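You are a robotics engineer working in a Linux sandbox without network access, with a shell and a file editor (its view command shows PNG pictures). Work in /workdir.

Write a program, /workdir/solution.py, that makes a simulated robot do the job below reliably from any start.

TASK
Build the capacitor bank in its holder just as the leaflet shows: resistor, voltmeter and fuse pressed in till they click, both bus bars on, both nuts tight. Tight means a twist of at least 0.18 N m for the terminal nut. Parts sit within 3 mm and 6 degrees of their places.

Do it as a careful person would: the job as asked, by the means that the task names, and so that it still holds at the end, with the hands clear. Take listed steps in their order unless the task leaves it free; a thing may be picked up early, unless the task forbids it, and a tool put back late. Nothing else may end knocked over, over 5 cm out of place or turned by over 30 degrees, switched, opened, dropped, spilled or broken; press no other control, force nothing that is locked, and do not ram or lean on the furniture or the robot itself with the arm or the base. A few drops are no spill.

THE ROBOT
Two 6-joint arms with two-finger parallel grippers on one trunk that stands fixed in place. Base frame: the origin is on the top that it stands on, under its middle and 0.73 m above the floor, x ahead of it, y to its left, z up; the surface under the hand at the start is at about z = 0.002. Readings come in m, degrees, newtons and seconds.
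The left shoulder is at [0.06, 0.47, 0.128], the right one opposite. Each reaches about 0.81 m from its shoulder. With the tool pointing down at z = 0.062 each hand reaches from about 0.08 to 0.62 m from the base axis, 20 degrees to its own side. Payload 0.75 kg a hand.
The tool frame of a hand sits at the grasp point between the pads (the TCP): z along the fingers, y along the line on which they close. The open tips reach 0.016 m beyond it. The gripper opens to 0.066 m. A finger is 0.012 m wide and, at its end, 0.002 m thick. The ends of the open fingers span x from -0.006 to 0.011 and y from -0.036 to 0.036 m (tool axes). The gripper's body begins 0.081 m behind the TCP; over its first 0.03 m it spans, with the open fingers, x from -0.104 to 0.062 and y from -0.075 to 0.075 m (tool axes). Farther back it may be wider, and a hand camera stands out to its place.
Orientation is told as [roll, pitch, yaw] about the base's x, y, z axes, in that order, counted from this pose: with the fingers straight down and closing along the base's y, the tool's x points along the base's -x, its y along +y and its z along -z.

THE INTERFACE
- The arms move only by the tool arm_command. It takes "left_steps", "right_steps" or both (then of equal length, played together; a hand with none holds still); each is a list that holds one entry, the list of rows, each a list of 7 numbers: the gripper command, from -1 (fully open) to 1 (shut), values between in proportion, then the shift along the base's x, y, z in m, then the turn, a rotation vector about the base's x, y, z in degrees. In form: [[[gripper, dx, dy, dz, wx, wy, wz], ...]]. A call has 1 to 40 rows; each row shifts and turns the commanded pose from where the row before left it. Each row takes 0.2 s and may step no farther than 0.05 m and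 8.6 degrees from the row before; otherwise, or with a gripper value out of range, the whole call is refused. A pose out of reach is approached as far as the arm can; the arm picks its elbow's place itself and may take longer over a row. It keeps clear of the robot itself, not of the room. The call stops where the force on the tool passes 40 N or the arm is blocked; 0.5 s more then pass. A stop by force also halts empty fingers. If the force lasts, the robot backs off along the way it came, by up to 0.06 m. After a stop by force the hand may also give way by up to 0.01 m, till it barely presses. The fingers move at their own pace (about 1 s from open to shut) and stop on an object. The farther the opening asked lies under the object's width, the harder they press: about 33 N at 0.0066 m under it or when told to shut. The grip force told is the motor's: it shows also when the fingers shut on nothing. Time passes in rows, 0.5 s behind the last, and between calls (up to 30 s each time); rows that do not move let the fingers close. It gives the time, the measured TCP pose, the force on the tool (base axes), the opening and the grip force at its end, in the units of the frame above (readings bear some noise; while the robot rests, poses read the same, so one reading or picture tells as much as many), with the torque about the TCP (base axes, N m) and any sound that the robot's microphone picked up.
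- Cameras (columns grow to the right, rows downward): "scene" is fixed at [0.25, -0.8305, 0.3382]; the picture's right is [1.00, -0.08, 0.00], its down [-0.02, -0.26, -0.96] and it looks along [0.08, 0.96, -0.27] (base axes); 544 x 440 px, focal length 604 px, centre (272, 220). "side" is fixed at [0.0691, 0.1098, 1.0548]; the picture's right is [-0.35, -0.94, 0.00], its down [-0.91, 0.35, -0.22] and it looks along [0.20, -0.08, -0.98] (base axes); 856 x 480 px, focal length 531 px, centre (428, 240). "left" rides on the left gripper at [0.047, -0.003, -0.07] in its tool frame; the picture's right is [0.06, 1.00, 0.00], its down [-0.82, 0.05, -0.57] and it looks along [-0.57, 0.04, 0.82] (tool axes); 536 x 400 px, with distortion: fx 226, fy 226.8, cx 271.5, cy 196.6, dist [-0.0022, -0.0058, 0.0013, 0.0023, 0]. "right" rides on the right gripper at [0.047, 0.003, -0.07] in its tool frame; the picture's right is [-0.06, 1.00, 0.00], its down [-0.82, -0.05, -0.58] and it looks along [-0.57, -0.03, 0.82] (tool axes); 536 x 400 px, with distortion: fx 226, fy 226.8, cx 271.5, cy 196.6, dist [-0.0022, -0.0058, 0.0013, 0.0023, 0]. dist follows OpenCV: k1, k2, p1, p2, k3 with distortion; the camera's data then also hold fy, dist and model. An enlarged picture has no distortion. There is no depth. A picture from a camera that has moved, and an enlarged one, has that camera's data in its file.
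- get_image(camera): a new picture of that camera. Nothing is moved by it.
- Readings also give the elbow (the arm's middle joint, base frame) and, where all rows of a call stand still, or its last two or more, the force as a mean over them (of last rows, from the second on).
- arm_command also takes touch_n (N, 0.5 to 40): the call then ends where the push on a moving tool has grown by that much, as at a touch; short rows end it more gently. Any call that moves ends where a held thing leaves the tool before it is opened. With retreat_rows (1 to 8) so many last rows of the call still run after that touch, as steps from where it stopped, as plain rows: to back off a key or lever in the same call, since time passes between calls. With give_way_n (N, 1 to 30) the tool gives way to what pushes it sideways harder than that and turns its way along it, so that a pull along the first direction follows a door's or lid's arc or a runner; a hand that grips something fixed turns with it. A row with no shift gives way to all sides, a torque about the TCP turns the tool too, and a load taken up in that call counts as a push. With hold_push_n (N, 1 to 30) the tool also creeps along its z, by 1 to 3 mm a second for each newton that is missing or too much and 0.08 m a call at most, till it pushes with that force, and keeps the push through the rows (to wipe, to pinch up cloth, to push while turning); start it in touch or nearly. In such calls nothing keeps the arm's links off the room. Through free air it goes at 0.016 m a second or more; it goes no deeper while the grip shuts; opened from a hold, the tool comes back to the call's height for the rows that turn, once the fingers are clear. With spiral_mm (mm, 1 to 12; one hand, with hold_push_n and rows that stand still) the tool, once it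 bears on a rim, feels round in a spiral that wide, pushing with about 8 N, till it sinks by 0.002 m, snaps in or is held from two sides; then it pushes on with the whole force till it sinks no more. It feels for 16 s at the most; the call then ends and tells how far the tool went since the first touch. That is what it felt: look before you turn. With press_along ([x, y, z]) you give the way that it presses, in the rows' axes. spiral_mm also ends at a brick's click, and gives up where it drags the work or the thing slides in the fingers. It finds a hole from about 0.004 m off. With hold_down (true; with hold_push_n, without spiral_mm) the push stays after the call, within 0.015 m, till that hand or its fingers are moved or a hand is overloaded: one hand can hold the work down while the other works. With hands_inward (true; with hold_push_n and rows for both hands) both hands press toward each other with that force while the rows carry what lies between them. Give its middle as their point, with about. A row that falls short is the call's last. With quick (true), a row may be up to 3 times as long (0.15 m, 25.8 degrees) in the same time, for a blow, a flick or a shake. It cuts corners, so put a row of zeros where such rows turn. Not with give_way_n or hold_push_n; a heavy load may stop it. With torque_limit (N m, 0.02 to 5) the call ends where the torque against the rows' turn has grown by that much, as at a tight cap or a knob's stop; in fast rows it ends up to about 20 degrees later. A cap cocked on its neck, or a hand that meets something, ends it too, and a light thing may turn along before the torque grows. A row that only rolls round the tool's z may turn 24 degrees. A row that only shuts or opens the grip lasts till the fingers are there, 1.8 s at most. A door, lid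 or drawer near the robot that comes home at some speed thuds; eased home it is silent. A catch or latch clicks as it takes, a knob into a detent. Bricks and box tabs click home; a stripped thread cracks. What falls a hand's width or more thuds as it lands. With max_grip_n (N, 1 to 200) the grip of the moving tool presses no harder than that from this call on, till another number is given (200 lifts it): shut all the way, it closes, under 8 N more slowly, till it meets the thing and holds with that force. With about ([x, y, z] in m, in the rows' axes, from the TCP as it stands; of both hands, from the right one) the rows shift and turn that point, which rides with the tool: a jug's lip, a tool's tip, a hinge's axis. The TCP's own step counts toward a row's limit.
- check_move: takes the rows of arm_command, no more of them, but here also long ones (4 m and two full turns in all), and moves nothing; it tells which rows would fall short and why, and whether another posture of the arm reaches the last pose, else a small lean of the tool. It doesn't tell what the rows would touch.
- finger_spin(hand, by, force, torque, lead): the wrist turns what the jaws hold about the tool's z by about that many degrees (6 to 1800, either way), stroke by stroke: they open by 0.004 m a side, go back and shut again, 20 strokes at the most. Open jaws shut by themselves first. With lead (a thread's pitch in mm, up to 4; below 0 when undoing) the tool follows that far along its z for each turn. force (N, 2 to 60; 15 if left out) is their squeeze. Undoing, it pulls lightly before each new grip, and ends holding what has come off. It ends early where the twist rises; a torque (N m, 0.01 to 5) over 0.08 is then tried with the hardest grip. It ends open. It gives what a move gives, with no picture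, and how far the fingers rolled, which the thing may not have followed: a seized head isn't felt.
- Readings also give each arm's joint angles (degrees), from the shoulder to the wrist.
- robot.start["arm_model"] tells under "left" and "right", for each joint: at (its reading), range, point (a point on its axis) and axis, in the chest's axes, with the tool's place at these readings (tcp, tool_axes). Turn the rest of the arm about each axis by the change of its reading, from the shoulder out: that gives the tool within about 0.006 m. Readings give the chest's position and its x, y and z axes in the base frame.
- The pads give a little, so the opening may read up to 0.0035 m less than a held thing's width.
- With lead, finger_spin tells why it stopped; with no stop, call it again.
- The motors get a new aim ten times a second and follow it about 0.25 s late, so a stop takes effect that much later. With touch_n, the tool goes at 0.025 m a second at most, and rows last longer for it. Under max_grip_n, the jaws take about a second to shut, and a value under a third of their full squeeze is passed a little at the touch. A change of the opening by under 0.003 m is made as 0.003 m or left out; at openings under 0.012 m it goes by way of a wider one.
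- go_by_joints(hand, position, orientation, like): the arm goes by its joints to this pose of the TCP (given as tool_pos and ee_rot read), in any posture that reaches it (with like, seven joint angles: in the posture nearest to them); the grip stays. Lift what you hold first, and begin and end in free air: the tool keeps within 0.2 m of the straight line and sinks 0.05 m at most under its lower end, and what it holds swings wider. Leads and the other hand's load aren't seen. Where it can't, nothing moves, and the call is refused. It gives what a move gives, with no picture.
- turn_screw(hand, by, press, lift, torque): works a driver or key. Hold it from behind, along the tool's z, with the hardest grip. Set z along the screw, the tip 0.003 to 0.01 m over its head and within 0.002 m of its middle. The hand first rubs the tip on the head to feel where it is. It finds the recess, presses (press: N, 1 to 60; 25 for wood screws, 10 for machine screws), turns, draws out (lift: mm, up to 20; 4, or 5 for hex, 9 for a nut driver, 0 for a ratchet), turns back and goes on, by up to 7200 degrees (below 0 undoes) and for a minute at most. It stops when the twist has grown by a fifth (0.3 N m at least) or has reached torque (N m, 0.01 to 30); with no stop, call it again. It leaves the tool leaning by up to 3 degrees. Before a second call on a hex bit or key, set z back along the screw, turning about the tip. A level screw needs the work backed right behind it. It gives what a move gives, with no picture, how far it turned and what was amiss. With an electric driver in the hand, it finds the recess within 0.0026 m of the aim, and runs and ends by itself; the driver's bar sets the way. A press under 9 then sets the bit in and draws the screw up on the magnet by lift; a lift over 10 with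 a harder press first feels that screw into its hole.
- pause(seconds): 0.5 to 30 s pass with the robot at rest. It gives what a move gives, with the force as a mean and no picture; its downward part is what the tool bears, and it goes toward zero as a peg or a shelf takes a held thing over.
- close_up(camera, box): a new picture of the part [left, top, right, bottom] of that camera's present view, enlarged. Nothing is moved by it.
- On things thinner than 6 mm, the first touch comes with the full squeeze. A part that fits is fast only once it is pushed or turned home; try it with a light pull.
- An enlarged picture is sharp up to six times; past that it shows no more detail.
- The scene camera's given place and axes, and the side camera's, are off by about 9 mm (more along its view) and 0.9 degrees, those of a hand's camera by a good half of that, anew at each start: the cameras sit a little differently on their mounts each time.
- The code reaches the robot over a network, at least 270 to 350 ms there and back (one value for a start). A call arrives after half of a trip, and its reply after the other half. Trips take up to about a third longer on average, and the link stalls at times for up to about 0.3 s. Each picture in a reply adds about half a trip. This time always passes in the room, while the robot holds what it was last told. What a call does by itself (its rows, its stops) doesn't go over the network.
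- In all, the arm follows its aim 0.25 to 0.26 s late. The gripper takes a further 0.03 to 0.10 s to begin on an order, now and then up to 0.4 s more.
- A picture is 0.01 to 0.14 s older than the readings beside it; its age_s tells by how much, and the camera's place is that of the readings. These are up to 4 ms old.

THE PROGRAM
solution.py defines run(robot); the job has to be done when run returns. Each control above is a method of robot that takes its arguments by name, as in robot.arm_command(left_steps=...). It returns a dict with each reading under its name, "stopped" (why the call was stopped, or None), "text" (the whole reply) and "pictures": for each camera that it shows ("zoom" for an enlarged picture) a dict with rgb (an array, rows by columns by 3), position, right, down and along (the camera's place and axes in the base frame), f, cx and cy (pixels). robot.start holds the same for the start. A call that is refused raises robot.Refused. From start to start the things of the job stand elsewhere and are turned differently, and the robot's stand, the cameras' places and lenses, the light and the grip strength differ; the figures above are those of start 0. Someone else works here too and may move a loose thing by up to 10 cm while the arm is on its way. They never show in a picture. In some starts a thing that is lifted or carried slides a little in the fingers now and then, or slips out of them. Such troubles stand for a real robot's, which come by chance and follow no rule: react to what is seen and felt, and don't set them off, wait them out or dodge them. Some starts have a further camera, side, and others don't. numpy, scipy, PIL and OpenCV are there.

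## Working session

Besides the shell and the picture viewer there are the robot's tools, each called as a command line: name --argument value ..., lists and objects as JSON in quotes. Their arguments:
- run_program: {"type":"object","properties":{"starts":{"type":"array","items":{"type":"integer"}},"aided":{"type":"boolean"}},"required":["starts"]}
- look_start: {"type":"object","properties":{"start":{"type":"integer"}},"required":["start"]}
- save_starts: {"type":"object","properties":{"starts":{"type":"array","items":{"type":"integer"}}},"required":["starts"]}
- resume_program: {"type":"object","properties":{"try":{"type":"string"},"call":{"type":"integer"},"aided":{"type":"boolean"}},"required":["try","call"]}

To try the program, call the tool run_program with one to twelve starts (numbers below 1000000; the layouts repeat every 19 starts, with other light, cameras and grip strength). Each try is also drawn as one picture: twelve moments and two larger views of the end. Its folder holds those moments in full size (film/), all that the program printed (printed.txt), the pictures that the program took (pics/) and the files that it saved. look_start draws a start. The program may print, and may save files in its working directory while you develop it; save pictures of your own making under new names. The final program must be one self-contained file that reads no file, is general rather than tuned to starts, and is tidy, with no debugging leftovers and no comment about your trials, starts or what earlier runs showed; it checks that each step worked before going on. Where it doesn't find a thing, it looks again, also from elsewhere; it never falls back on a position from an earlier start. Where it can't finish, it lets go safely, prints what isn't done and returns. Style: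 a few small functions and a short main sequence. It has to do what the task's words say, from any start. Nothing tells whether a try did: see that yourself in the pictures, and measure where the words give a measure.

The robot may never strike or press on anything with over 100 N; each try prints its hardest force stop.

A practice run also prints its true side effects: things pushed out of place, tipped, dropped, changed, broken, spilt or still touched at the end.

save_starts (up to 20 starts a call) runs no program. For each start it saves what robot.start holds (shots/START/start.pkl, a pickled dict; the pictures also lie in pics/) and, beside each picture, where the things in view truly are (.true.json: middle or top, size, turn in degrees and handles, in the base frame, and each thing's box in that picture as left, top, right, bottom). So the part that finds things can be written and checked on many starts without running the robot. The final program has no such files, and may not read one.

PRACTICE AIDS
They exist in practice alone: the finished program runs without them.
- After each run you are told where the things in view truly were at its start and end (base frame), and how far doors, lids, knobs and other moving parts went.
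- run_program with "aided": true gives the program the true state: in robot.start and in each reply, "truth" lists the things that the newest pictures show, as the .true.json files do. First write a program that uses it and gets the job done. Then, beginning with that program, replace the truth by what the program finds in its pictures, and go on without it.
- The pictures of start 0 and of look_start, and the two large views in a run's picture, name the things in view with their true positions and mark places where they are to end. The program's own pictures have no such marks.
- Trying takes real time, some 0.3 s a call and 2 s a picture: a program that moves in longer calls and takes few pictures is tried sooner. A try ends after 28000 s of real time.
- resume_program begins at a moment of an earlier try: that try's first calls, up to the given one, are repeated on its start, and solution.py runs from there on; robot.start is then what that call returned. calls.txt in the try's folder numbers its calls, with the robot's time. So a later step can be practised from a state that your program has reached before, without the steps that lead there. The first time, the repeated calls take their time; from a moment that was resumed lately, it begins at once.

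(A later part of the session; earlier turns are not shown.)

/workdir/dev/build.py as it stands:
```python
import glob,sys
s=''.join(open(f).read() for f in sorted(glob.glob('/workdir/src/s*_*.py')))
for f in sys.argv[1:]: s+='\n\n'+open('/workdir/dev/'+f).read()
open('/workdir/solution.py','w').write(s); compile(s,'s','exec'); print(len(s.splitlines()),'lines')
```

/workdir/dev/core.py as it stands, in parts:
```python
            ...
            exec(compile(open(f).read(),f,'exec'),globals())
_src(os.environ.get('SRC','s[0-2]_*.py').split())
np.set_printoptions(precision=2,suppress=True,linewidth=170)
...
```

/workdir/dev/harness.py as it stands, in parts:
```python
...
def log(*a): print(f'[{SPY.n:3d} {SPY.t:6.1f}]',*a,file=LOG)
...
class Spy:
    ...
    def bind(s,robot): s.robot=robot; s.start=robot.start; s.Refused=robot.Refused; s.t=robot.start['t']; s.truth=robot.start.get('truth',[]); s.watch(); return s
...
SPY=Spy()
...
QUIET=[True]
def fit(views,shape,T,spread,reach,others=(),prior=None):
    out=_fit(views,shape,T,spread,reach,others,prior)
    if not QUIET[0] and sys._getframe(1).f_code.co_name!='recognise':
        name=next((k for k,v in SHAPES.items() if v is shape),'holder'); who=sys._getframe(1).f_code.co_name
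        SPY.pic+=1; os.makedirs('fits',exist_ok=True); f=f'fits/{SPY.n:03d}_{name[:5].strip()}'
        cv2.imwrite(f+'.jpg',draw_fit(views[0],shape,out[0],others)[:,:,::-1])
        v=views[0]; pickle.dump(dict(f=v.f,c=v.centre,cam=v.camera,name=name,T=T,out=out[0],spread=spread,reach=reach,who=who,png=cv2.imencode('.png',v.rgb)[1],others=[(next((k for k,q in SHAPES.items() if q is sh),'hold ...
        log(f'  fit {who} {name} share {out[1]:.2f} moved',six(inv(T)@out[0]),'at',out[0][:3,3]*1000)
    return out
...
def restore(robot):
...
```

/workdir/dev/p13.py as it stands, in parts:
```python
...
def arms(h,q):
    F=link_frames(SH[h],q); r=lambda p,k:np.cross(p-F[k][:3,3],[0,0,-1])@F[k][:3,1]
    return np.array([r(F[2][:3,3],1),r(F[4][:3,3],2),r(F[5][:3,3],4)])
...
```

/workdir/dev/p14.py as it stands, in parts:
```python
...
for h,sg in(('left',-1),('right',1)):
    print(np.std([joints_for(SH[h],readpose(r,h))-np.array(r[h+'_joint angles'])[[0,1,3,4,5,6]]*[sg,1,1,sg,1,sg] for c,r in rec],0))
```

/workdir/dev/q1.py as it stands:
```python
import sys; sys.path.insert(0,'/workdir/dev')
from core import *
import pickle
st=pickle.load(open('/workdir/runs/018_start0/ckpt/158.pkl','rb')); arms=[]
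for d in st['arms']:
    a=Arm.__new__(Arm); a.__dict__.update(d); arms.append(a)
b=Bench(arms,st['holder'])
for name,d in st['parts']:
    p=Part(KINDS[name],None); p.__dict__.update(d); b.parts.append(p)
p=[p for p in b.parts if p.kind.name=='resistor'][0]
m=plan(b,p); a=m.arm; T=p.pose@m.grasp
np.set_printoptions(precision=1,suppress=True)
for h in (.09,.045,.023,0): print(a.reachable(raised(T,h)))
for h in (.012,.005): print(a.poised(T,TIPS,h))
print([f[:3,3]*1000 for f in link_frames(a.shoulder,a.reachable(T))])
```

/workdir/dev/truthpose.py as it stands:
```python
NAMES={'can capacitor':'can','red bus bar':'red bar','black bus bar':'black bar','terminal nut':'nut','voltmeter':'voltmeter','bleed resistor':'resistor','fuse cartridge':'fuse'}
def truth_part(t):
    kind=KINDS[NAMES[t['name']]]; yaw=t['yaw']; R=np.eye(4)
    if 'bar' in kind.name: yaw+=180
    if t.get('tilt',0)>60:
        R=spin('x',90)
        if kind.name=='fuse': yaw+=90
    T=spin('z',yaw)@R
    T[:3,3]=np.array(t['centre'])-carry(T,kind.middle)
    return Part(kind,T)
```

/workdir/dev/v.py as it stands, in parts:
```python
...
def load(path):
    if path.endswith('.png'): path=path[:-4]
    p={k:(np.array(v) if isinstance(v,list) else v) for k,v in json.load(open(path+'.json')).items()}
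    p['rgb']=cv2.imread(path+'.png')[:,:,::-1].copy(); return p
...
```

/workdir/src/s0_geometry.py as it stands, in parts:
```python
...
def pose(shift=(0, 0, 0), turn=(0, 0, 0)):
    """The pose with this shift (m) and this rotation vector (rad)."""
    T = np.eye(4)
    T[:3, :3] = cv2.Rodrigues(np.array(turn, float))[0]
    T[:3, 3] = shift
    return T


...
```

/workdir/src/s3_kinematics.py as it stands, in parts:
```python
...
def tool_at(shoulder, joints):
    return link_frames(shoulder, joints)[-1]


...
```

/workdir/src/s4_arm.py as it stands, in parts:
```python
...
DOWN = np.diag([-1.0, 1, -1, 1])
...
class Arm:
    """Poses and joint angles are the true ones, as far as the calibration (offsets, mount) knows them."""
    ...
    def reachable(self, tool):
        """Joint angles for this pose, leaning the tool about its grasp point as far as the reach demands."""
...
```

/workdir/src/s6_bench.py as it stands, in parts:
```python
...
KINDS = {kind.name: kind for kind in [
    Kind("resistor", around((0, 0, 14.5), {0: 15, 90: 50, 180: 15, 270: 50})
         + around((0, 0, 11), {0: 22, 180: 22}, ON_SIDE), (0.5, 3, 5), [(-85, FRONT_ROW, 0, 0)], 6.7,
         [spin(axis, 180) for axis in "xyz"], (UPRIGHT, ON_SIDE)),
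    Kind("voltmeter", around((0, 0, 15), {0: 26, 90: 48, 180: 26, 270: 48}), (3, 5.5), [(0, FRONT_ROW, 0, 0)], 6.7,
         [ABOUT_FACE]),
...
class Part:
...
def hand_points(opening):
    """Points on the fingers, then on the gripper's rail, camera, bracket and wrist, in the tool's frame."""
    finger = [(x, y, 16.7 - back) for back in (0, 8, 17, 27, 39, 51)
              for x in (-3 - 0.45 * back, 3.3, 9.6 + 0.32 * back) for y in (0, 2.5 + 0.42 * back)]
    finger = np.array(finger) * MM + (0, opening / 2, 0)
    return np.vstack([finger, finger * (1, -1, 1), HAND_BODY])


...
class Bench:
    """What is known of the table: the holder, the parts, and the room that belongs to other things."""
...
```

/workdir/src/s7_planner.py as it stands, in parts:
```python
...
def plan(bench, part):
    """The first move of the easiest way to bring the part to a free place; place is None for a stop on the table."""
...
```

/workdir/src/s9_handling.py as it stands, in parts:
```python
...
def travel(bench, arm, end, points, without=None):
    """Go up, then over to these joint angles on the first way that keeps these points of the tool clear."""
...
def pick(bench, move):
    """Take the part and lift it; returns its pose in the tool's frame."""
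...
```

```bash
cd /workdir; sed -i "s/'s\[0-2\]_\*.py'/'s*_*.py'/" dev/core.py; cat >> dev/core.py <<'E'
def loadckpt(path):
    st=pickle.load(open(path,'rb')); arms=[]
    for d in st['arms']:
        a=Arm.__new__(Arm); a.__dict__.update(d); arms.append(a)
    b=Bench(arms,st['holder'])
    for name,d in st['parts']:
        p=Part(KINDS[name],None); p.__dict__.update(d); b.parts.append(p)
    return b
E
OMP_NUM_THREADS=1 python3 dev/q1.py; ls runs/018_start0/pics | tail -5; ls runs/018_start0/fits | tail
```

```text
[-84.6  43.6  44.3  -0.3  91.8 -24.2]
[-84.6  44.   52.   -0.3  83.6 -24.1]
[-84.6  44.9  54.7  -0.3  80.1 -24.1]
[-84.6  46.1  56.9  -0.3  76.6 -24.1]
[-84.6  46.1  54.6  -0.3  79.6 -24.1]
[-84.6  46.1  55.9  -0.3  77.9 -24.1]
[array([ 59.9, 470.1, 127.9]), array([ 59.9, 470.1, 127.9]), array([ 84.3, 213.5, 292.8]), array([112. , -77.4, 225.3]), array([112. , -77.4, 225.3]), array([111. , -78.9,  25.6])]
192_zoom.png
196_zoom.json
196_zoom.png
198_zoom.json
198_zoom.png
145_resis.jpg
145_resis.pkl
147_resis.jpg
147_resis.pkl
158_resis.jpg
158_resis.pkl
161_resis.jpg
161_resis.pkl
163_resis.jpg
163_resis.pkl
```

```bash
cd /workdir; cat dev/sheet.py dev/fits.py dev/dims.py; cd runs/018_start2/fits; python3 ../../../dev/sheet.py 3 520 481_red.jpg 483_red.jpg 490_red.jpg 495_red.jpg 496_holde.jpg 510_red.jpg 462_black.jpg 478_black.jpg 526_nut.jpg
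```

```text
import sys,cv2,numpy as np,glob
def sheet(files,out,cols=3,w=520,label=True):
    ims=[]
    for f in files:
        i=cv2.imread(f) if isinstance(f,str) else f
        i=cv2.resize(i,(w,int(w*i.shape[0]/i.shape[1])),interpolation=cv2.INTER_AREA)
        if label and isinstance(f,str): cv2.putText(i,f.split('/')[-1][:-4],(4,14),0,0.5,(255,0,255),1)
        ims.append(i)
    rows=[]
    for k in range(0,len(ims),cols):
        r=ims[k:k+cols]; h=max(i.shape[0] for i in r)
        r=[np.pad(i,((0,h-i.shape[0]),(0,0),(0,0))) for i in r]
        while len(r)<cols: r.append(r[0]*0)
        rows.append(np.hstack(r))
    cv2.imwrite(out,np.vstack(rows))
if __name__=='__main__':
    sheet(sys.argv[3:],'/workdir/pics/a.png',int(sys.argv[1]),int(sys.argv[2]))
import os
os.environ.setdefault('SRC','s[0-9]_*.py')
from core import *
def loadfit(f):
    d=pickle.load(open(f,'rb')); rgb=cv2.imdecode(d['png'],1)
    d['view']=View(dict(rgb=rgb,f=d['f'],cx=d['c'][0],cy=d['c'][1]),d['cam']); d['file']=f
    d['others']=[((HOLDER if k=='holder' else SHAPES[k]) if isinstance(k,str) else finger_shape(k,1.5),P) for k,P in d['others']]
    return d
from fits import *
def resid(d,shape,T):
    e=outline(d['view'],shape,T,d['others']); off,st,px,n=find_edges(d['view'],T,e,4)
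    sc=d['view'].f/carry(inv(d['view'].camera),T[:3,3])[2]/1000
    return off/sc,st
def tune(name,make,P,files,steps=(0.3,0.15,0.07),rounds=2,fixed=()):
    D=[loadfit(f) for f in files]
    def cost(P,show=False):
        sh=make(P); c=[]
        for d in D:
            T,share,_=fit([d['view']],sh,d['out'],[3*MM]*3+[6*DEG]*3,0.0012,d['others'])
            r,st=resid(d,sh,T); c.append(np.sum(st*np.minimum(abs(r),.3))/st.sum())
            if show: print(d['file'][14:],d['who'],f'{share:.2f} {c[-1]:.3f}','tilt',np.degrees(np.arccos(abs(T[2,:3]).max())).round(1),'zmin',(carry(T,sh.corners)[:,2].min()*1000).round(1))
        return np.mean(c)
    best=cost(P); print(best)
    for st in steps:
        for _ in range(rounds):
            for k in P:
                if k in fixed: continue
                for sg in (1,-1):
                    Q=dict(P); Q[k]=round(P[k]+sg*st,2); c=cost(Q)
                    if c<best: best,P=c,Q; break
        print(st,round(best,4),P,flush=True)
    cost(P,True); return P
def good(pat,lo=.55):
    out=[]
    for f in sorted(glob.glob('/workdir/runs/'+pat)):
        d=loadfit(f); sh=SHAPES[d['name']]; r,st=resid(d,sh,d['out'])
        if np.mean(st*(abs(r)<.4))>lo: out.append(f)
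    return out
if __name__=='__main__':
    if sys.argv[1]=='v':
        tune('v',lambda P:Shape([("yellow",box((-24,24),(-P['w'],P['w']),(0,P['h']),P['b'])),("glass",box((-P['gx'],P['gx']),(P['g0'],P['g1']),(P['h'],P['h']+P['gz'])))],1),dict(w=13,h=24,b=1,gx=19,g0=-2.4,g1=9.6,gz=.35),good('01[57]*/fits/0[45]*volt*.pkl'),rounds=1)
    else:
        tune('r',lambda P:Shape([("green",box((-25,25),(-P['w'],P['w']),(0,P['h']),P['b']))],1),dict(w=7.5,h=22,b=.9),good('017*/fits/*resi*.pkl',.7)[::2],rounds=1)[ WARN:0@0.016] global loadsave.cpp:275 findDecoder imread_('481_red.jpg'): can't open/read file: check file path/integrity
Traceback (most recent call last):
  File "/workdir/runs/018_start2/fits/../../../dev/sheet.py", line 17, in <module>
    sheet(sys.argv[3:],'/workdir/pics/a.png',int(sys.argv[1]),int(sys.argv[2]))
    ~~~~~^^^^^^^^^^^^^^^^^^^^^^^^^^^^^^^^^^^^^^^^^^^^^^^^^^^^^^^^^^^^^^^^^^^^^^
  File "/workdir/runs/018_start2/fits/../../../dev/sheet.py", line 6, in sheet
    i=cv2.resize(i,(w,int(w*i.shape[0]/i.shape[1])),interpolation=cv2.INTER_AREA)
                            ^^^^^^^
AttributeError: 'NoneType' object has no attribute 'shape'
```

View /workdir/pics/a.png

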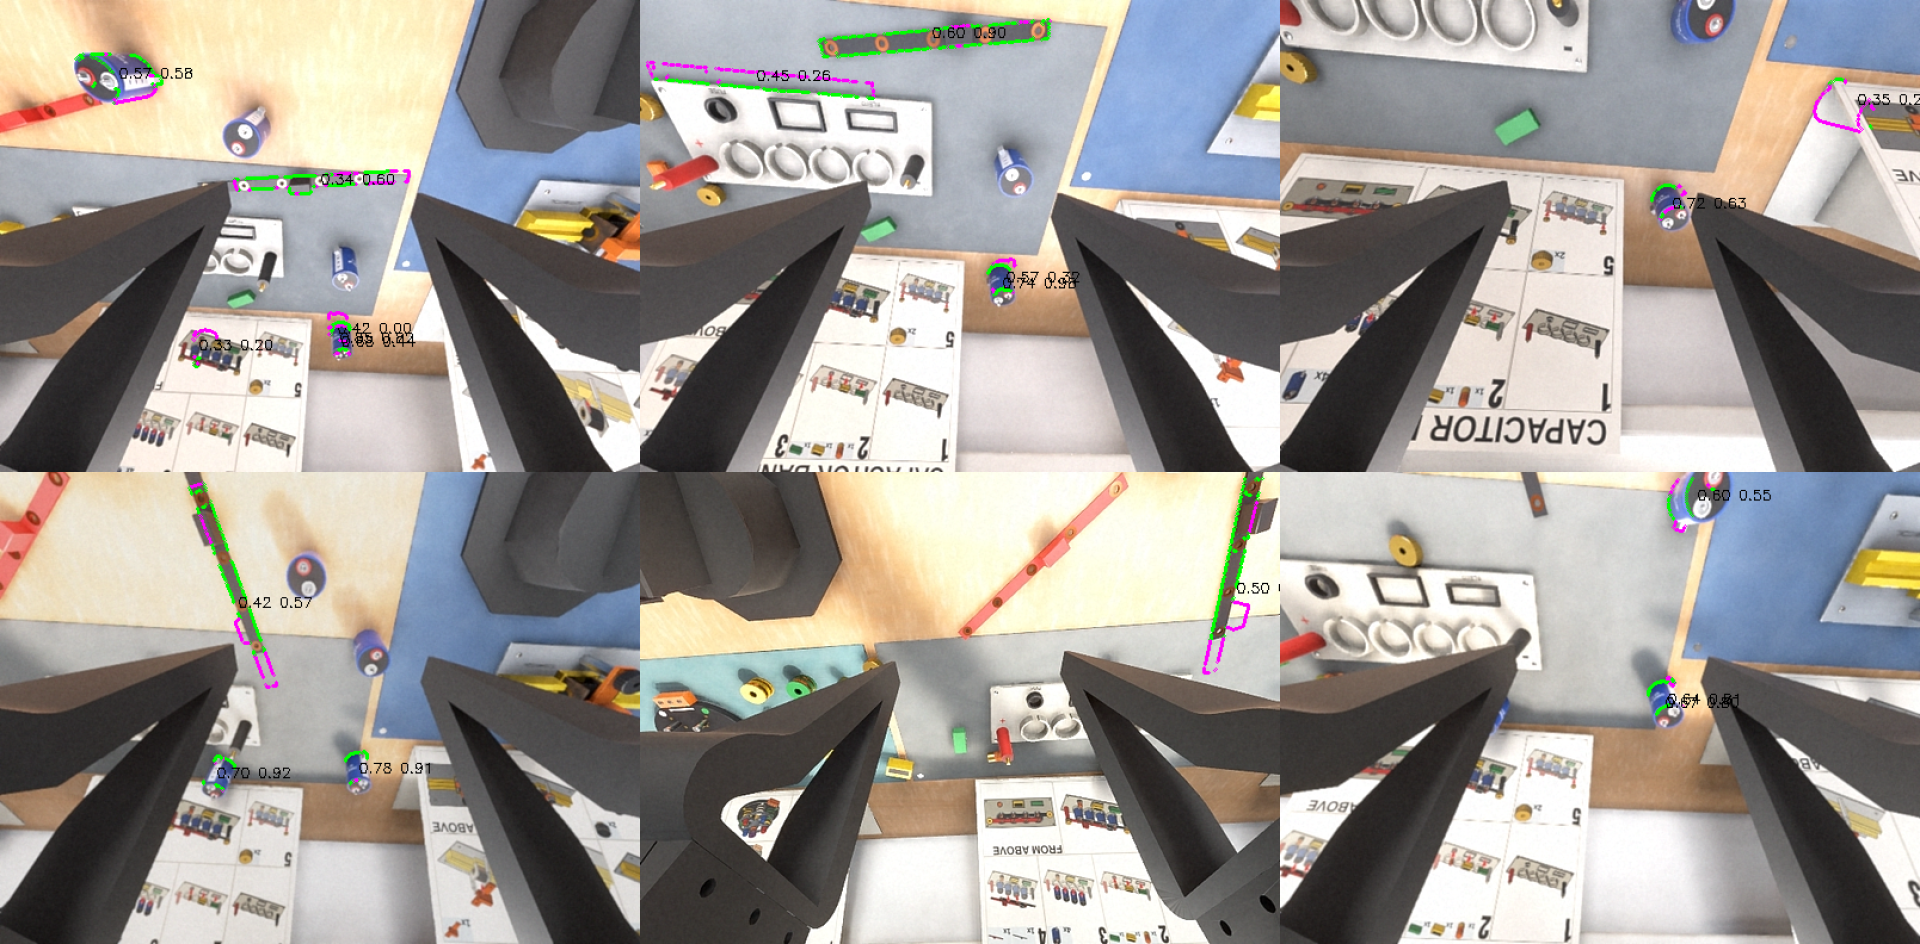

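```bash
cd /workdir/runs/018_start2/fits; for f in *\ *; do mv "$f" "${f// /_}"; done; sed -i "s/name\[:5\].strip()/name[:5].replace(' ','_')/" /workdir/dev/harness.py; python3 ../../../dev/sheet.py 3 520 481_red*.jpg 483_red*.jpg 490_red*.jpg 495_red*.jpg 496_holde.jpg 510_red*.jpg 462_black.jpg 478_black.jpg 526_nut.jpg
```

```text
(no output)
```

View /workdir/pics/a.png

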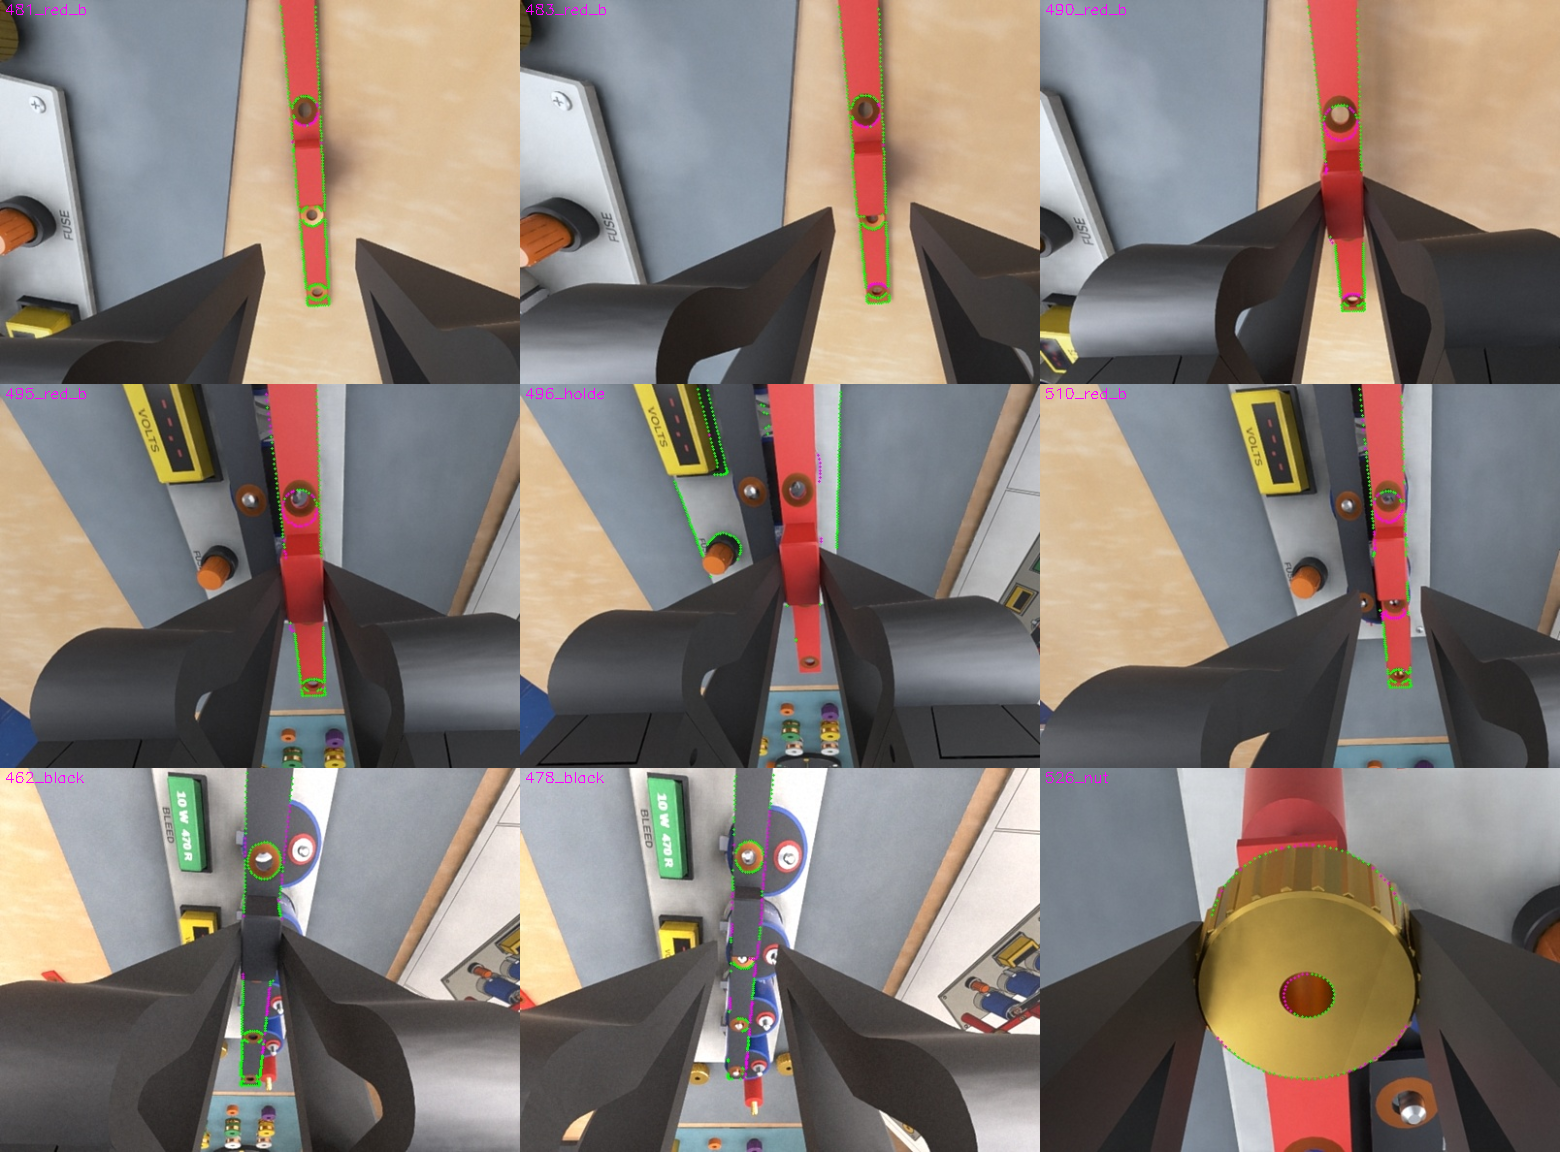

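```bash
cd /workdir/runs/018_start2/fits; python3 ../../../dev/sheet.py 3 600 288_can.jpg 300_can.jpg 369_can.jpg 229_fuse.jpg 238_fuse.jpg 266_fuse.jpg 079_nut.jpg 514_nut.jpg 521_nut.jpg
```

```text
(no output)
```

View /workdir/pics/a.png

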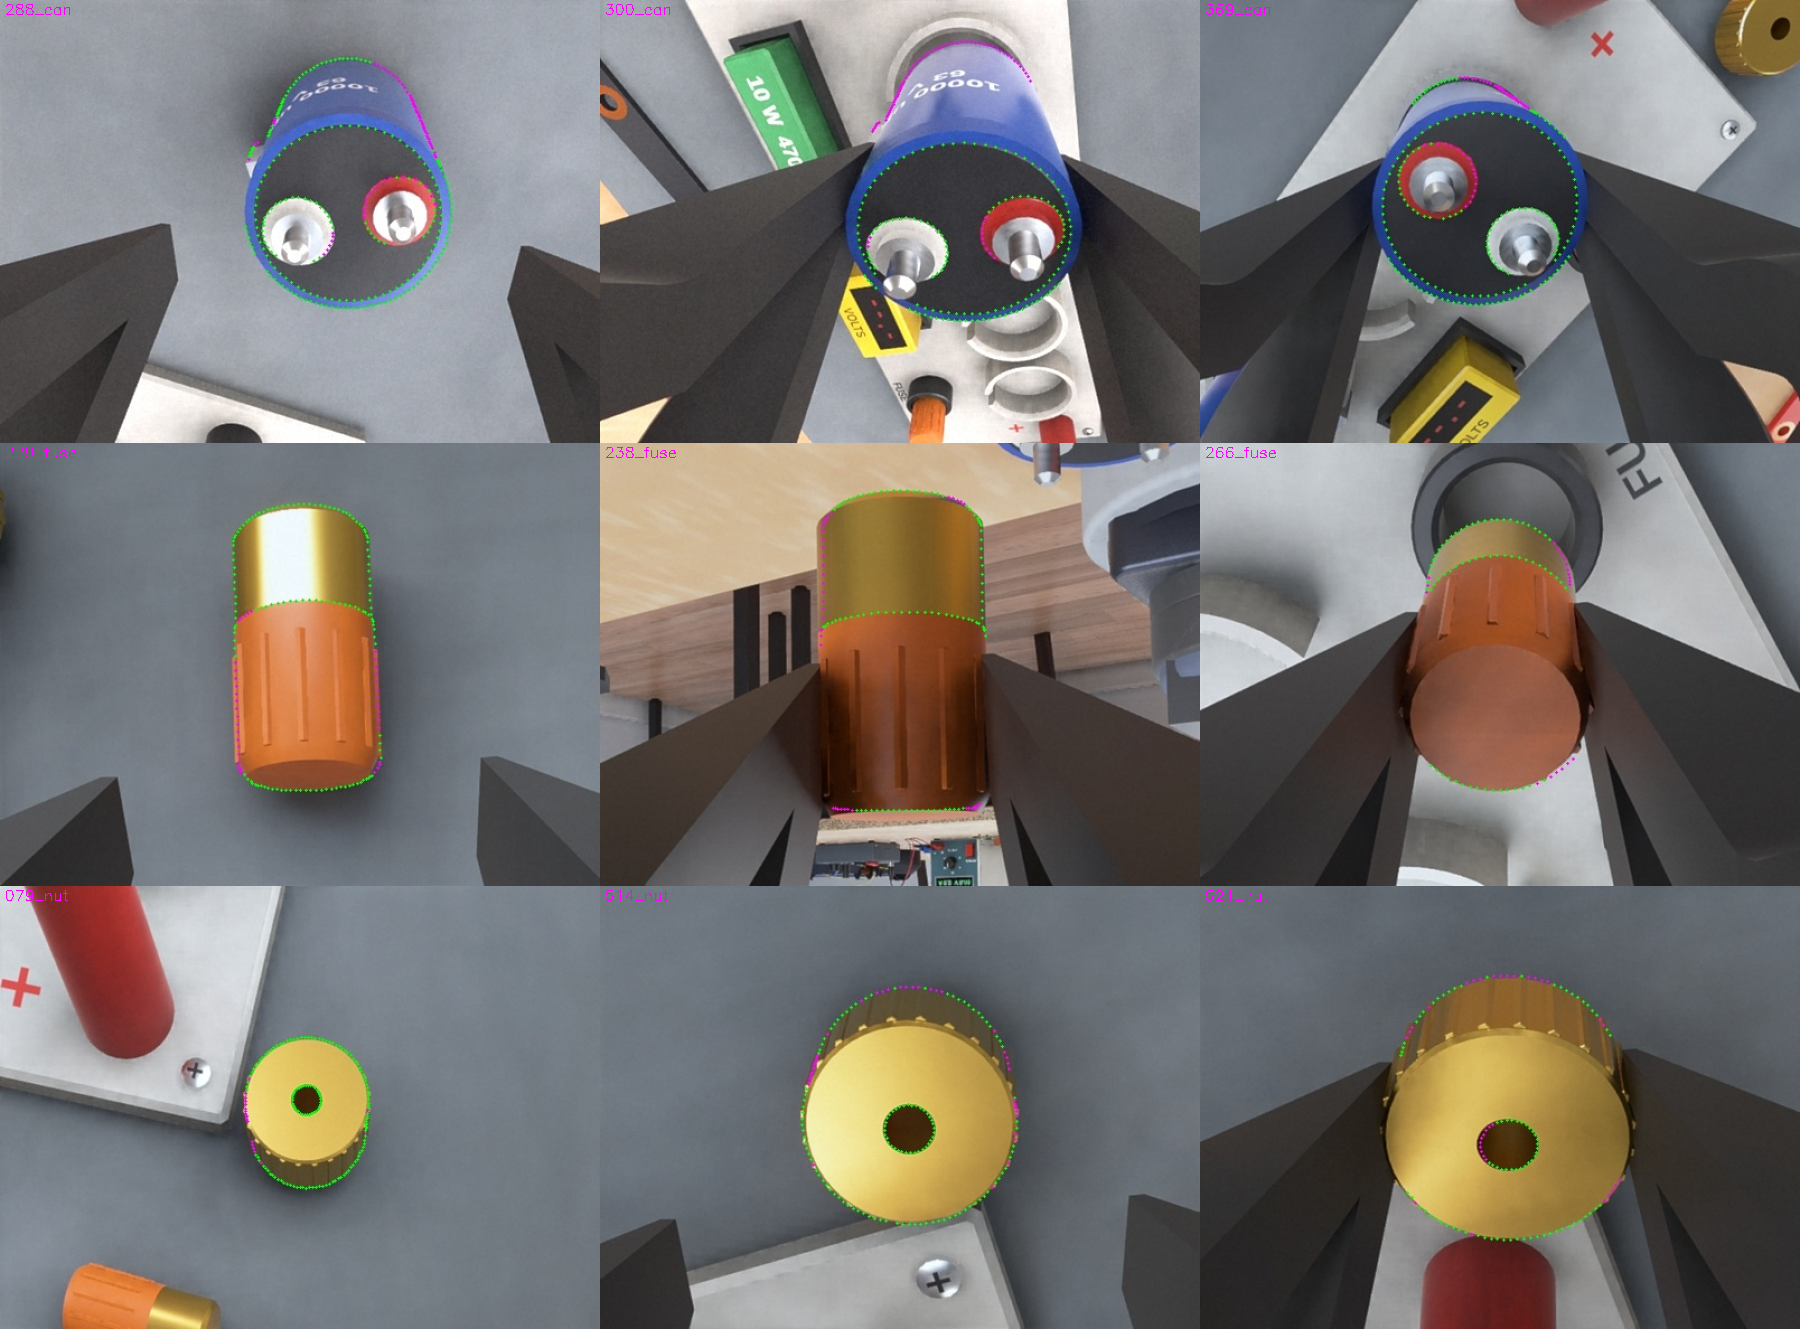

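```bash
cd /workdir; python3 - <<'E'
import json,glob
seen={}
for f in glob.glob('shots/*/pics/*.true.json')[:200]:
    d=json.load(open(f))
    for t in (d if isinstance(d,list) else d.get('things',d.get('truth',[]))):
        if t['name'] in('can capacitor','red bus bar','terminal nut','fuse cartridge','voltmeter','bleed resistor'):
            seen.setdefault(t['name'],set()).add(json.dumps({k:v for k,v in t.items() if k in('size','tilt')}))
            last=t
for k,v in seen.items(): print(k,sorted(v)[:6])
print(last)
E
grep -c . runs/018_start2/log.txt; ls runs/018_start*/fits/*{can,nut,fuse}.pkl | wc -l
awk '/\[177 /,/\[190 /' runs/018_start2/log.txt | grep "trim\|snap" | cut -c1-170;  awk '/\[209 /,/\[223 /' runs/018_start2/log.txt | grep "trim\|snap" | cut -c1-170;  awk '/\[266 /,/\[281 /' runs/018_start2/log.txt | grep "trim\|snap" | cut -c1-170; awk '/\[369 /,/\[384 /' runs/018_start2/log.txt | grep "trim\|snap" | cut -c1-170; awk '/\[462 /,/\[476 /' runs/018_start2/log.txt | grep "trim\|snap" | cut -c1-170
```

```text
can capacitor ['{"size": [0.04, 0.046, 0.07], "tilt": 0}', '{"size": [0.04, 0.046, 0.07], "tilt": 3}', '{"size": [0.04, 0.046, 0.07], "tilt": 4}']
red bus bar ['{"size": [0.238, 0.015, 0.027], "tilt": 0}', '{"size": [0.238, 0.015, 0.027], "tilt": 1}']
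terminal nut ['{"size": [0.027, 0.027, 0.018], "tilt": 0}', '{"size": [0.027, 0.027, 0.018], "tilt": 10}', '{"size": [0.027, 0.027, 0.018], "tilt": 8}', '{"size": [0.027, 0.027, 0.018], "tilt": 9}']
voltmeter ['{"size": [0.048, 0.026, 0.024], "tilt": 0}', '{"size": [0.048, 0.026, 0.024], "tilt": 4}']
bleed resistor ['{"size": [0.05, 0.015, 0.022], "tilt": 86}', '{"size": [0.05, 0.015, 0.022], "tilt": 90}']
fuse cartridge ['{"size": [0.018, 0.018, 0.032], "tilt": 90}', '{"size": [0.018, 0.018, 0.032], "tilt": 91}']
{'name': 'fuse cartridge', 'centre': [0.265, 0.053, 0.011], 'size': [0.018, 0.018, 0.032], 'yaw': -102.0, 'tilt': 90, 'foot_top_z': [0.002, 0.02], 'box': [239, 59, 265, 80]}
732
113
[179  391.4]     trim miss [ 0.4 -0.6  2.4] max 0.7 rot [2.  0.4 0. ] z 26.3 lag [ 1.7 -2.4  8.1] F [ 3.2 -3.7  3.9] short 1.5
[180  392.9]     trim miss [ 0.5 -0.7  0.3] max 0.9 rot [ 1.7  0.2 -0. ] z 21.8 lag [ 1.3 -1.9  8.4] F [ 3.7 -4.9  2.3] short -0.4
[181  394.2]     trim miss [-0.5  0.4  0. ] max 0.6 rot [ 1.7  0.2 -0. ] z 19.5 lag [ 1.9 -2.4  8.7] F [ 3.6 -5.6  1.5] short -0.3
[182  395.4]     trim miss [-0.5  0.5  0.6] max 0.8 rot [ 1.6  0.1 -0. ] z 18.7 lag [ 2.3 -3.   8.3] F [ 2.3 -4.7  1.4] short 0.4
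[183  396.7]     trim miss [ 0.1  0.2 -0.2] max 0.3 rot [ 1.3 -0.1  0. ] z 16.6 lag [ 2.1 -3.1  8.7] F [ 3.4 -5.3  3.1] short -0.5
[184  398.0]     trim miss [-0.2  0.1  1.1] max 0.2 rot [ 1.3 -0.1  0. ] z 15.9 lag [ 2.3 -3.2  7.8] F [ 1.1 -1.8  3.4] short 0.9
[185  399.6]     trim miss [-0.1  0.2  2.7] max 0.3 rot [ 1.  -0.3  0. ] z 15.1 lag [ 2.4 -3.5  5.7] F [ 3.5 -3.4  8.4] short 2.2
[186  401.0]     trim miss [-0.   0.2  4.5] max 0.2 rot [ 0.2 -0.7  0. ] z 14.9 lag [ 2.4 -3.7  2. ] F [ 0.1 -0.5 13.3] short 3.7
[187  402.5]     trim miss [-0.   0.2  1.9] max 0.2 rot [-0.5 -1.2 -0. ] z 11.5 lag [ 2.4 -3.8  1. ] F [-1.9  3.8 11.6] short 1.1
[188  404.0]    * arm_command None heard: snap
[188  404.0]     trim miss [-0.  -0.   2.8] max 0.1 rot [-0.9 -1.5  0.1] z 9.1 lag [ 2.4 -3.7 -1. ] F [-1.5  0.3 18.2] short 2.0
[211  442.9]     trim miss [-0.2 -1.9 -3.6] max 2.0 rot [-1.9  1.5 -0.1] z 20.2 lag [ 1.6  4.4 17.6] F [ -8.1 -14.4  -1.6] short -3.2
[212  444.1]     trim miss [-0.5 -1.2 -0.6] max 1.3 rot [-1.9  1.5 -0.1] z 20.7 lag [ 2.   5.3 18.1] F [ -9.  -17.4  -1.8] short -0.4
[213  445.4]     trim miss [0.3 0.1 0.7] max 0.3 rot [-1.6  1.4 -0. ] z 20.1 lag [ 1.8  5.1 17.6] F [ -6.  -12.5   0.2] short 0.5
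[214  446.7]     trim miss [0.6 1.6 2. ] max 1.7 rot [-1.3  1.3 -0. ] z 20.1 lag [ 1.2  3.7 15.9] F [-1.4 -2.9  2.3] short 1.8
[215  447.9]     trim miss [1.  2.2 1. ] max 2.4 rot [-1.1  1.2 -0. ] z 17.7 lag [ 0.3  1.8 15.3] F [1.5 3.2 4.2] short 0.5
[216  449.2]     trim miss [0.9 0.9 1.1] max 1.3 rot [-1.3  1.2 -0.1] z 15.7 lag [-0.4  1.4 14.7] F [1.7 1.7 3.6] short 0.6
[217  450.5]     trim miss [0.1 0.  1.8] max 0.2 rot [-1.4  1.4 -0.1] z 13.9 lag [-0.3  1.6 13.3] F [0.9 1.8 7. ] short 1.3
[218  452.0]     trim miss [-0.  -0.1  4.9] max 0.2 rot [-1.4  1.5 -0.2] z 13.7 lag [-0.2  1.7  9.1] F [-2.6 -3.6  9.7] short 4.2
[219  453.4]     trim miss [-0.4 -0.5  0.6] max 0.7 rot [-1.2  1.4 -0.2] z 9.4 lag [0.2 2.2 9.3] F [ 2.5  6.  14. ] short -0.1
[220  454.9]     trim miss [-0.3 -0.5  4. ] max 0.7 rot [-1.2  1.3 -0.2] z 9.5 lag [0.5 2.6 5.9] F [ 1.3  1.8 17.7] short 3.4
[221  456.4]    * arm_command None heard: snap
[221  456.4]     trim miss [-0.4 -0.3  3.2] max 0.5 rot [-0.6  1.2  0. ] z 8.9 lag [0.9 2.8 3.3] F [-0.4 -0.2 18.9] short 2.6
[268  543.0]     trim miss [1.9 0.6 2.8] max 2.1 rot [-2.3  0.8  0.4] z 32.3 lag [0.4 1.9 8.7] F [1.9 4.1 3.1] short 2.0
[269  544.5]     trim miss [1.1 0.9 0.9] max 1.5 rot [-1.8  0.8  0.2] z 27.9 lag [-0.4  1.2  8.6] F [2.  3.9 3.1] short 0.1
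[270  545.7]     trim miss [ 0.2 -0.3 -0. ] max 0.4 rot [-2.   0.9  0.1] z 25.0 lag [-0.3  1.7  9. ] F [3.4 5.  2.8] short -0.4
[271  547.0]     trim miss [-0.9 -0.3 -0.9] max 0.9 rot [-1.7  1.1 -0.1] z 22.7 lag [ 0.6  2.  10.1] F [3.1 4.9 2.3] short -1.1
[272  548.3]     trim miss [-0.8 -0.2  0.4] max 0.8 rot [-1.7  1.1 -0.1] z 22.5 lag [1.2 2.2 9.7] F [2.1 2.8 2.8] short 0.4
[273  549.6]     trim miss [-0.2  0.8  0.1] max 0.8 rot [-1.3  0.7 -0.1] z 20.3 lag [1.3 1.4 9.9] F [3.5 5.4 1.6] short -0.2
[274  550.9]     trim miss [ 0.5 -0.5  0.1] max 0.7 rot [-1.3  0.6 -0.2] z 17.8 lag [ 0.8  2.1 10.2] F [4.  5.2 3.6] short -0.2
[275  552.3]     trim miss [ 0.5 -0.6  1. ] max 0.9 rot [-1.   0.3 -0.2] z 13.9 lag [0.4 2.8 9.9] F [5.5 8.1 6.8] short 0.2
[276  554.0]     trim miss [ 0.5 -0.6  4.4] max 0.8 rot [-0.2  0.   0. ] z 13.5 lag [-0.   3.3  6.3] F [-0.1 -2.5  6.6] short 3.7
[277  555.5]     trim miss [ 0.8 -0.1  4.5] max 0.8 rot [ 0.2 -0.1 -0.1] z 13.0 lag [-0.6  3.3  2.6] F [ 1.6  0.8 15.4] short 3.7
[278  556.9]     trim miss [1.  0.5 4.1] max 1.2 rot [ 0.7 -0.4 -0. ] z 11.9 lag [-1.5  2.7 -0.7] F [ 1.2  0.9 17. ] short 3.3
[279  558.4]    * arm_command None heard: snap
[279  558.4]     trim miss [1.2 0.5 1.3] max 1.4 rot [ 1.2 -0.7 -0.2] z 8.1 lag [-2.7  2.2 -1.1] F [ 1.6  1.5 16.5] short 0.5
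[371  722.5]     trim miss [-0.6 -3.2 -9.9] max 3.5 rot [-4.4  0.9  0.4] z 20.6 lag [ 4.2  7.2 25.6] F [ -6.9 -10.6  -4.4] short -8.5
[372  724.0]     trim miss [0.2 0.4 0.7] max 0.5 rot [-3.8  0.8  0. ] z 29.0 lag [ 3.7  6.  23.8] F [ -8.4 -13.9  -3.8] short 1.9
[373  725.2]     trim miss [1.  1.6 2.6] max 1.9 rot [-3.5  0.6 -0.1] z 29.0 lag [ 2.8  4.6 21.6] F [1.7 2.2 1.2] short 2.2
[374  726.5]     trim miss [0.6 0.7 1.1] max 1.1 rot [-3.6  0.6 -0.4] z 26.0 lag [ 2.5  4.4 21. ] F [4.6 6.6 2.2] short 0.5
[375  727.8]     trim miss [ 0.1 -0.1 -1. ] max 0.4 rot [-3.7  0.7 -0.4] z 22.3 lag [ 2.5  4.7 22.3] F [5.  7.9 1.1] short -1.3
[376  729.0]     trim miss [-1.3  0.6  1. ] max 1.6 rot [-3.6  0.9 -0.3] z 22.3 lag [ 3.8  4.2 21.4] F [-1.2 -0.3 -0.3] short 0.9
[377  730.3]     trim miss [-0.2 -0.3  2. ] max 0.4 rot [-3.6  0.9 -0. ] z 20.8 lag [ 3.9  4.8 19.9] F [2.8 3.6 2.9] short 1.5
[378  731.8]     trim miss [ 0.7 -0.6  0.3] max 1.0 rot [-3.6  0.8  0.2] z 16.1 lag [ 3.3  5.5 20.4] F [4.1 5.4 3.7] short -0.4
[379  733.3]     trim miss [ 0.8 -0.3  0.4] max 1.0 rot [-3.3  0.6 -0.3] z 11.6 lag [ 2.7  6.  20.8] F [4.1 5.8 2.5] short -0.4
[380  734.8]     trim miss [ 0.9 -0.4  4.1] max 1.2 rot [-3.3  0.6 -0.3] z 10.8 lag [ 2.   6.6 17.4] F [1.8 2.9 7. ] short 3.4
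[381  736.2]     trim miss [ 1.6 -0.1  4.6] max 1.7 rot [-2.8  0.1 -0.2] z 10.4 lag [ 0.6  6.8 13.7] F [ 0.6  2.  10.8] short 3.8
[382  737.5]     trim miss [1.7 0.1 4.9] max 1.9 rot [-2.6  0.  -0.4] z 10.4 lag [-0.9  6.8  9.6] F [ 5.2  5.9 15.5] short 4.1
[464  879.6]     trim miss [ 0.  -1.   3.4] max 1.0 rot [ 0.4  0.1 -0. ] z 95.3 lag [ 0.5 -0.4 10.8] F [-0.8  0.1  2. ] short 2.6
[465  881.1]     trim miss [-0.5  0.2  0.3] max 0.7 rot [ 0.5  0.2 -0. ] z 89.6 lag [ 1.1 -0.8 11.3] F [ 3.8 -5.8  1.6] short -0.5
[466  882.3]     trim miss [-0.1  0.3  0.3] max 0.3 rot [ 0.4  0.1 -0.1] z 87.7 lag [ 1.1 -1.1 11.3] F [ 3.8 -4.7  2.2] short -0.0
[467  883.6]     trim miss [ 1.  -0.  -0.4] max 1.2 rot [ 0.3 -0.2 -0.1] z 85.7 lag [ 0.1 -1.1 12. ] F [ 4.9 -5.9  2.2] short -0.7
[468  884.9]     trim miss [0.4 0.2 0.6] max 0.7 rot [0.3 0.  0.1] z 85.2 lag [-0.2 -1.4 11.6] F [ 3.  -5.7  2.6] short 0.4
[469  886.2]     trim miss [-0.2  1.1  0.1] max 1.3 rot [0.4 0.1 0.2] z 82.6 lag [ 0.1 -2.4 11.9] F [ 4.7 -6.6  1.7] short -0.3
[470  887.4]     trim miss [0.3 0.3 1.4] max 0.8 rot [ 0.2 -0.1  0.2] z 81.8 lag [-0.1 -2.6 10.9] F [ 2.1 -4.1  1.7] short 1.0
[471  888.9]     trim miss [ 0.1  0.5 -1.8] max 0.9 rot [ 0.1 -0.1 -0.3] z 75.2 lag [-0.1 -3.1 13.4] F [ 4.8 -5.   1.6] short -2.5
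[472  890.4]     trim miss [ 0.6 -0.2  3.3] max 0.7 rot [-0.2 -0.2  0.1] z 72.9 lag [-0.6 -2.9 11. ] F [ 4.7 -6.7  3.5] short 2.5
[473  891.6]     trim miss [ 0.7 -0.4  4.4] max 0.8 rot [-0.5 -0.4  0. ] z 72.0 lag [-1.2 -2.5  7.3] F [ 6.8 -8.  10.6] short 3.6
[474  892.9]     trim miss [ 0.7 -0.6  4.6] max 0.9 rot [-0.9 -0.7  0. ] z 71.3 lag [-1.8 -2.   3.5] F [ 5.8 -6.9 12.8] short 3.9
```

```bash
cd /workdir; python3 - <<'E'
import re
s=open('dev/harness.py').read()
s=s.replace("""if not re.match(r'\\s*(t:|left|right|chest|truth)',l)]""","""if not re.match(r'\\s*(t:|(left|right)_(tool_pos|ee_rot|contact_force|moment|grip_width|finger_force|joint angles|elbow|mean force)|chest|truth)',l)]""")
open('dev/harness.py','w').write(s)
E
grep -n "extra=" dev/harness.py
cat > dev/t_c.py <<'E'
def run(robot):
    robot=SPY.bind(robot); arms,bench,more=restore(robot); QUIET[0]=False
    p=[p for p in bench.parts if p.kind.name=='resistor'][0]
    m=plan(bench,p); arm=m.arm
    _c=Arm.command
    def command(self,aims,rest,**o):
        _c(self,aims,rest,**o); log('cmd rows',len(aims),'aim-read',aims[-1]-self.read,'read',self.read,'told',self.reply[self.name+'_joint angles'])
    Arm.command=command
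    try: pick(bench,m)
    except Trouble as e: log(e)
    for arm in arms:
        travel(bench,arm,arm.reachable(pose((.2,np.sign(arm.shoulder[1])*.1,.12))@DOWN),hand_points(.066))
        s=np.sign(arm.shoulder[1])
        for y in(.1,0,-.05,-.1,-.15):
          for x in(.08,.10,.12,.14,.16):
            d=np.array([x,s*y,.015])-tool_at(arm.shoulder,arm.aim)[:3,3]
            r=robot.robot.check_move(**{arm.name+'_steps':[[[-1,*d,0,0,0]]]})
            log(arm.name,x,s*y,r['text'][:250].replace('\n',' / '))
E
echo runs/018_start0/ckpt/158.pkl | sed 's#^#/workdir/#' > dev/resume.txt; python3 dev/build.py truthpose.py harness.py t_c.py
```

```text
20:            extra=[l for l in r['text'].splitlines() if not re.match(r'\s*(t:|(left|right)_(tool_pos|ee_rot|contact_force|moment|grip_width|finger_force|joint angles|elbow|mean force)|chest|truth)',l)]
1283 lines
```

resume_program --try "018_start0" --call 158 --aided true

```text
start 0: the program ran to its end; ended at 431 s after 63 calls; force stops 0; side effects: none; picture: runs/019_start0/film.png
truly, at the start (base frame, m): can capacitor middle [0.422, 0.191, 0.037], turned -121.0 degrees; can capacitor middle [0.342, 0.359, 0.037], turned 107.0 degrees; can capacitor middle [0.256, 0.254, 0.037], turned 20.0 degrees; can capacitor middle [0.335, 0.184, 0.037], turned -83.0 degrees; red bus bar middle [0.227, -0.156, 0.016], turned -87.0 degrees; black bus bar middle [0.168, 0.006, 0.014], turned -82.0 degrees; terminal nut middle [0.452, -0.238, 0.011], turned 72.0 degrees; terminal nut middle [0.31, -0.291, 0.011], turned 160.0 degrees; voltmeter middle [0.475, -0.177, 0.014], turned 139.0 degrees; bleed resistor middle [0.477, -0.033, 0.01], turned 145.0 degrees; fuse cartridge middle [0.453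, -0.293, 0.011], turned -143.0 degrees; leaflet middle [0.624, -0.011, 0.133], turned -88.0 degrees; brass spacer middle [0.265, -0.42, 0.015], turned -90.0 degrees; thrust collar middle [0.335, -0.42, 0.007], turned -90.0 degrees; thumb nut middle [0.405, -0.42, 0.011], turned -90.0 degrees; green stator coil middle [0.265, -0.485, 0.013], turned 110.0 degrees
truly, at the end (base frame, m): can capacitor middle [0.422, 0.191, 0.037], turned -121.0 degrees; can capacitor middle [0.342, 0.359, 0.037], turned 107.0 degrees; can capacitor middle [0.256, 0.254, 0.037], turned 20.0 degrees; can capacitor middle [0.335, 0.184, 0.037], turned -83.0 degrees; red bus bar middle [0.227, -0.156, 0.016], turned -87.0 degrees; black bus bar middle [0.168, 0.006, 0.014], turned -82.0 degrees; terminal nut middle [0.452, -0.238, 0.011], turned 72.0 degrees; terminal nut middle [0.31, -0.291, 0.011], turned 160.0 degrees; voltmeter middle [0.475, -0.177, 0.014], turned 139.0 degrees; bleed resistor middle [0.108, -0.077, 0.011], turned -57.0 degrees; fuse cartridge middle [0.453, -0.293, 0.011], turned -143.0 degrees; clamp nut middle [0.306, 0.58, 0.074], turned -90.0 degrees; clamp bridge middle [0.26, 0.58, 0.072], turned -90.0 degrees; clamp nut middle [0.214, 0.58, 0.074], turned -90.0 degrees; burnt coil middle [0.26, 0.58, 0.035], turned -90.0 degrees; leaflet middle [0.493, 0.6, 0.133], turned -90.0 degrees
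```

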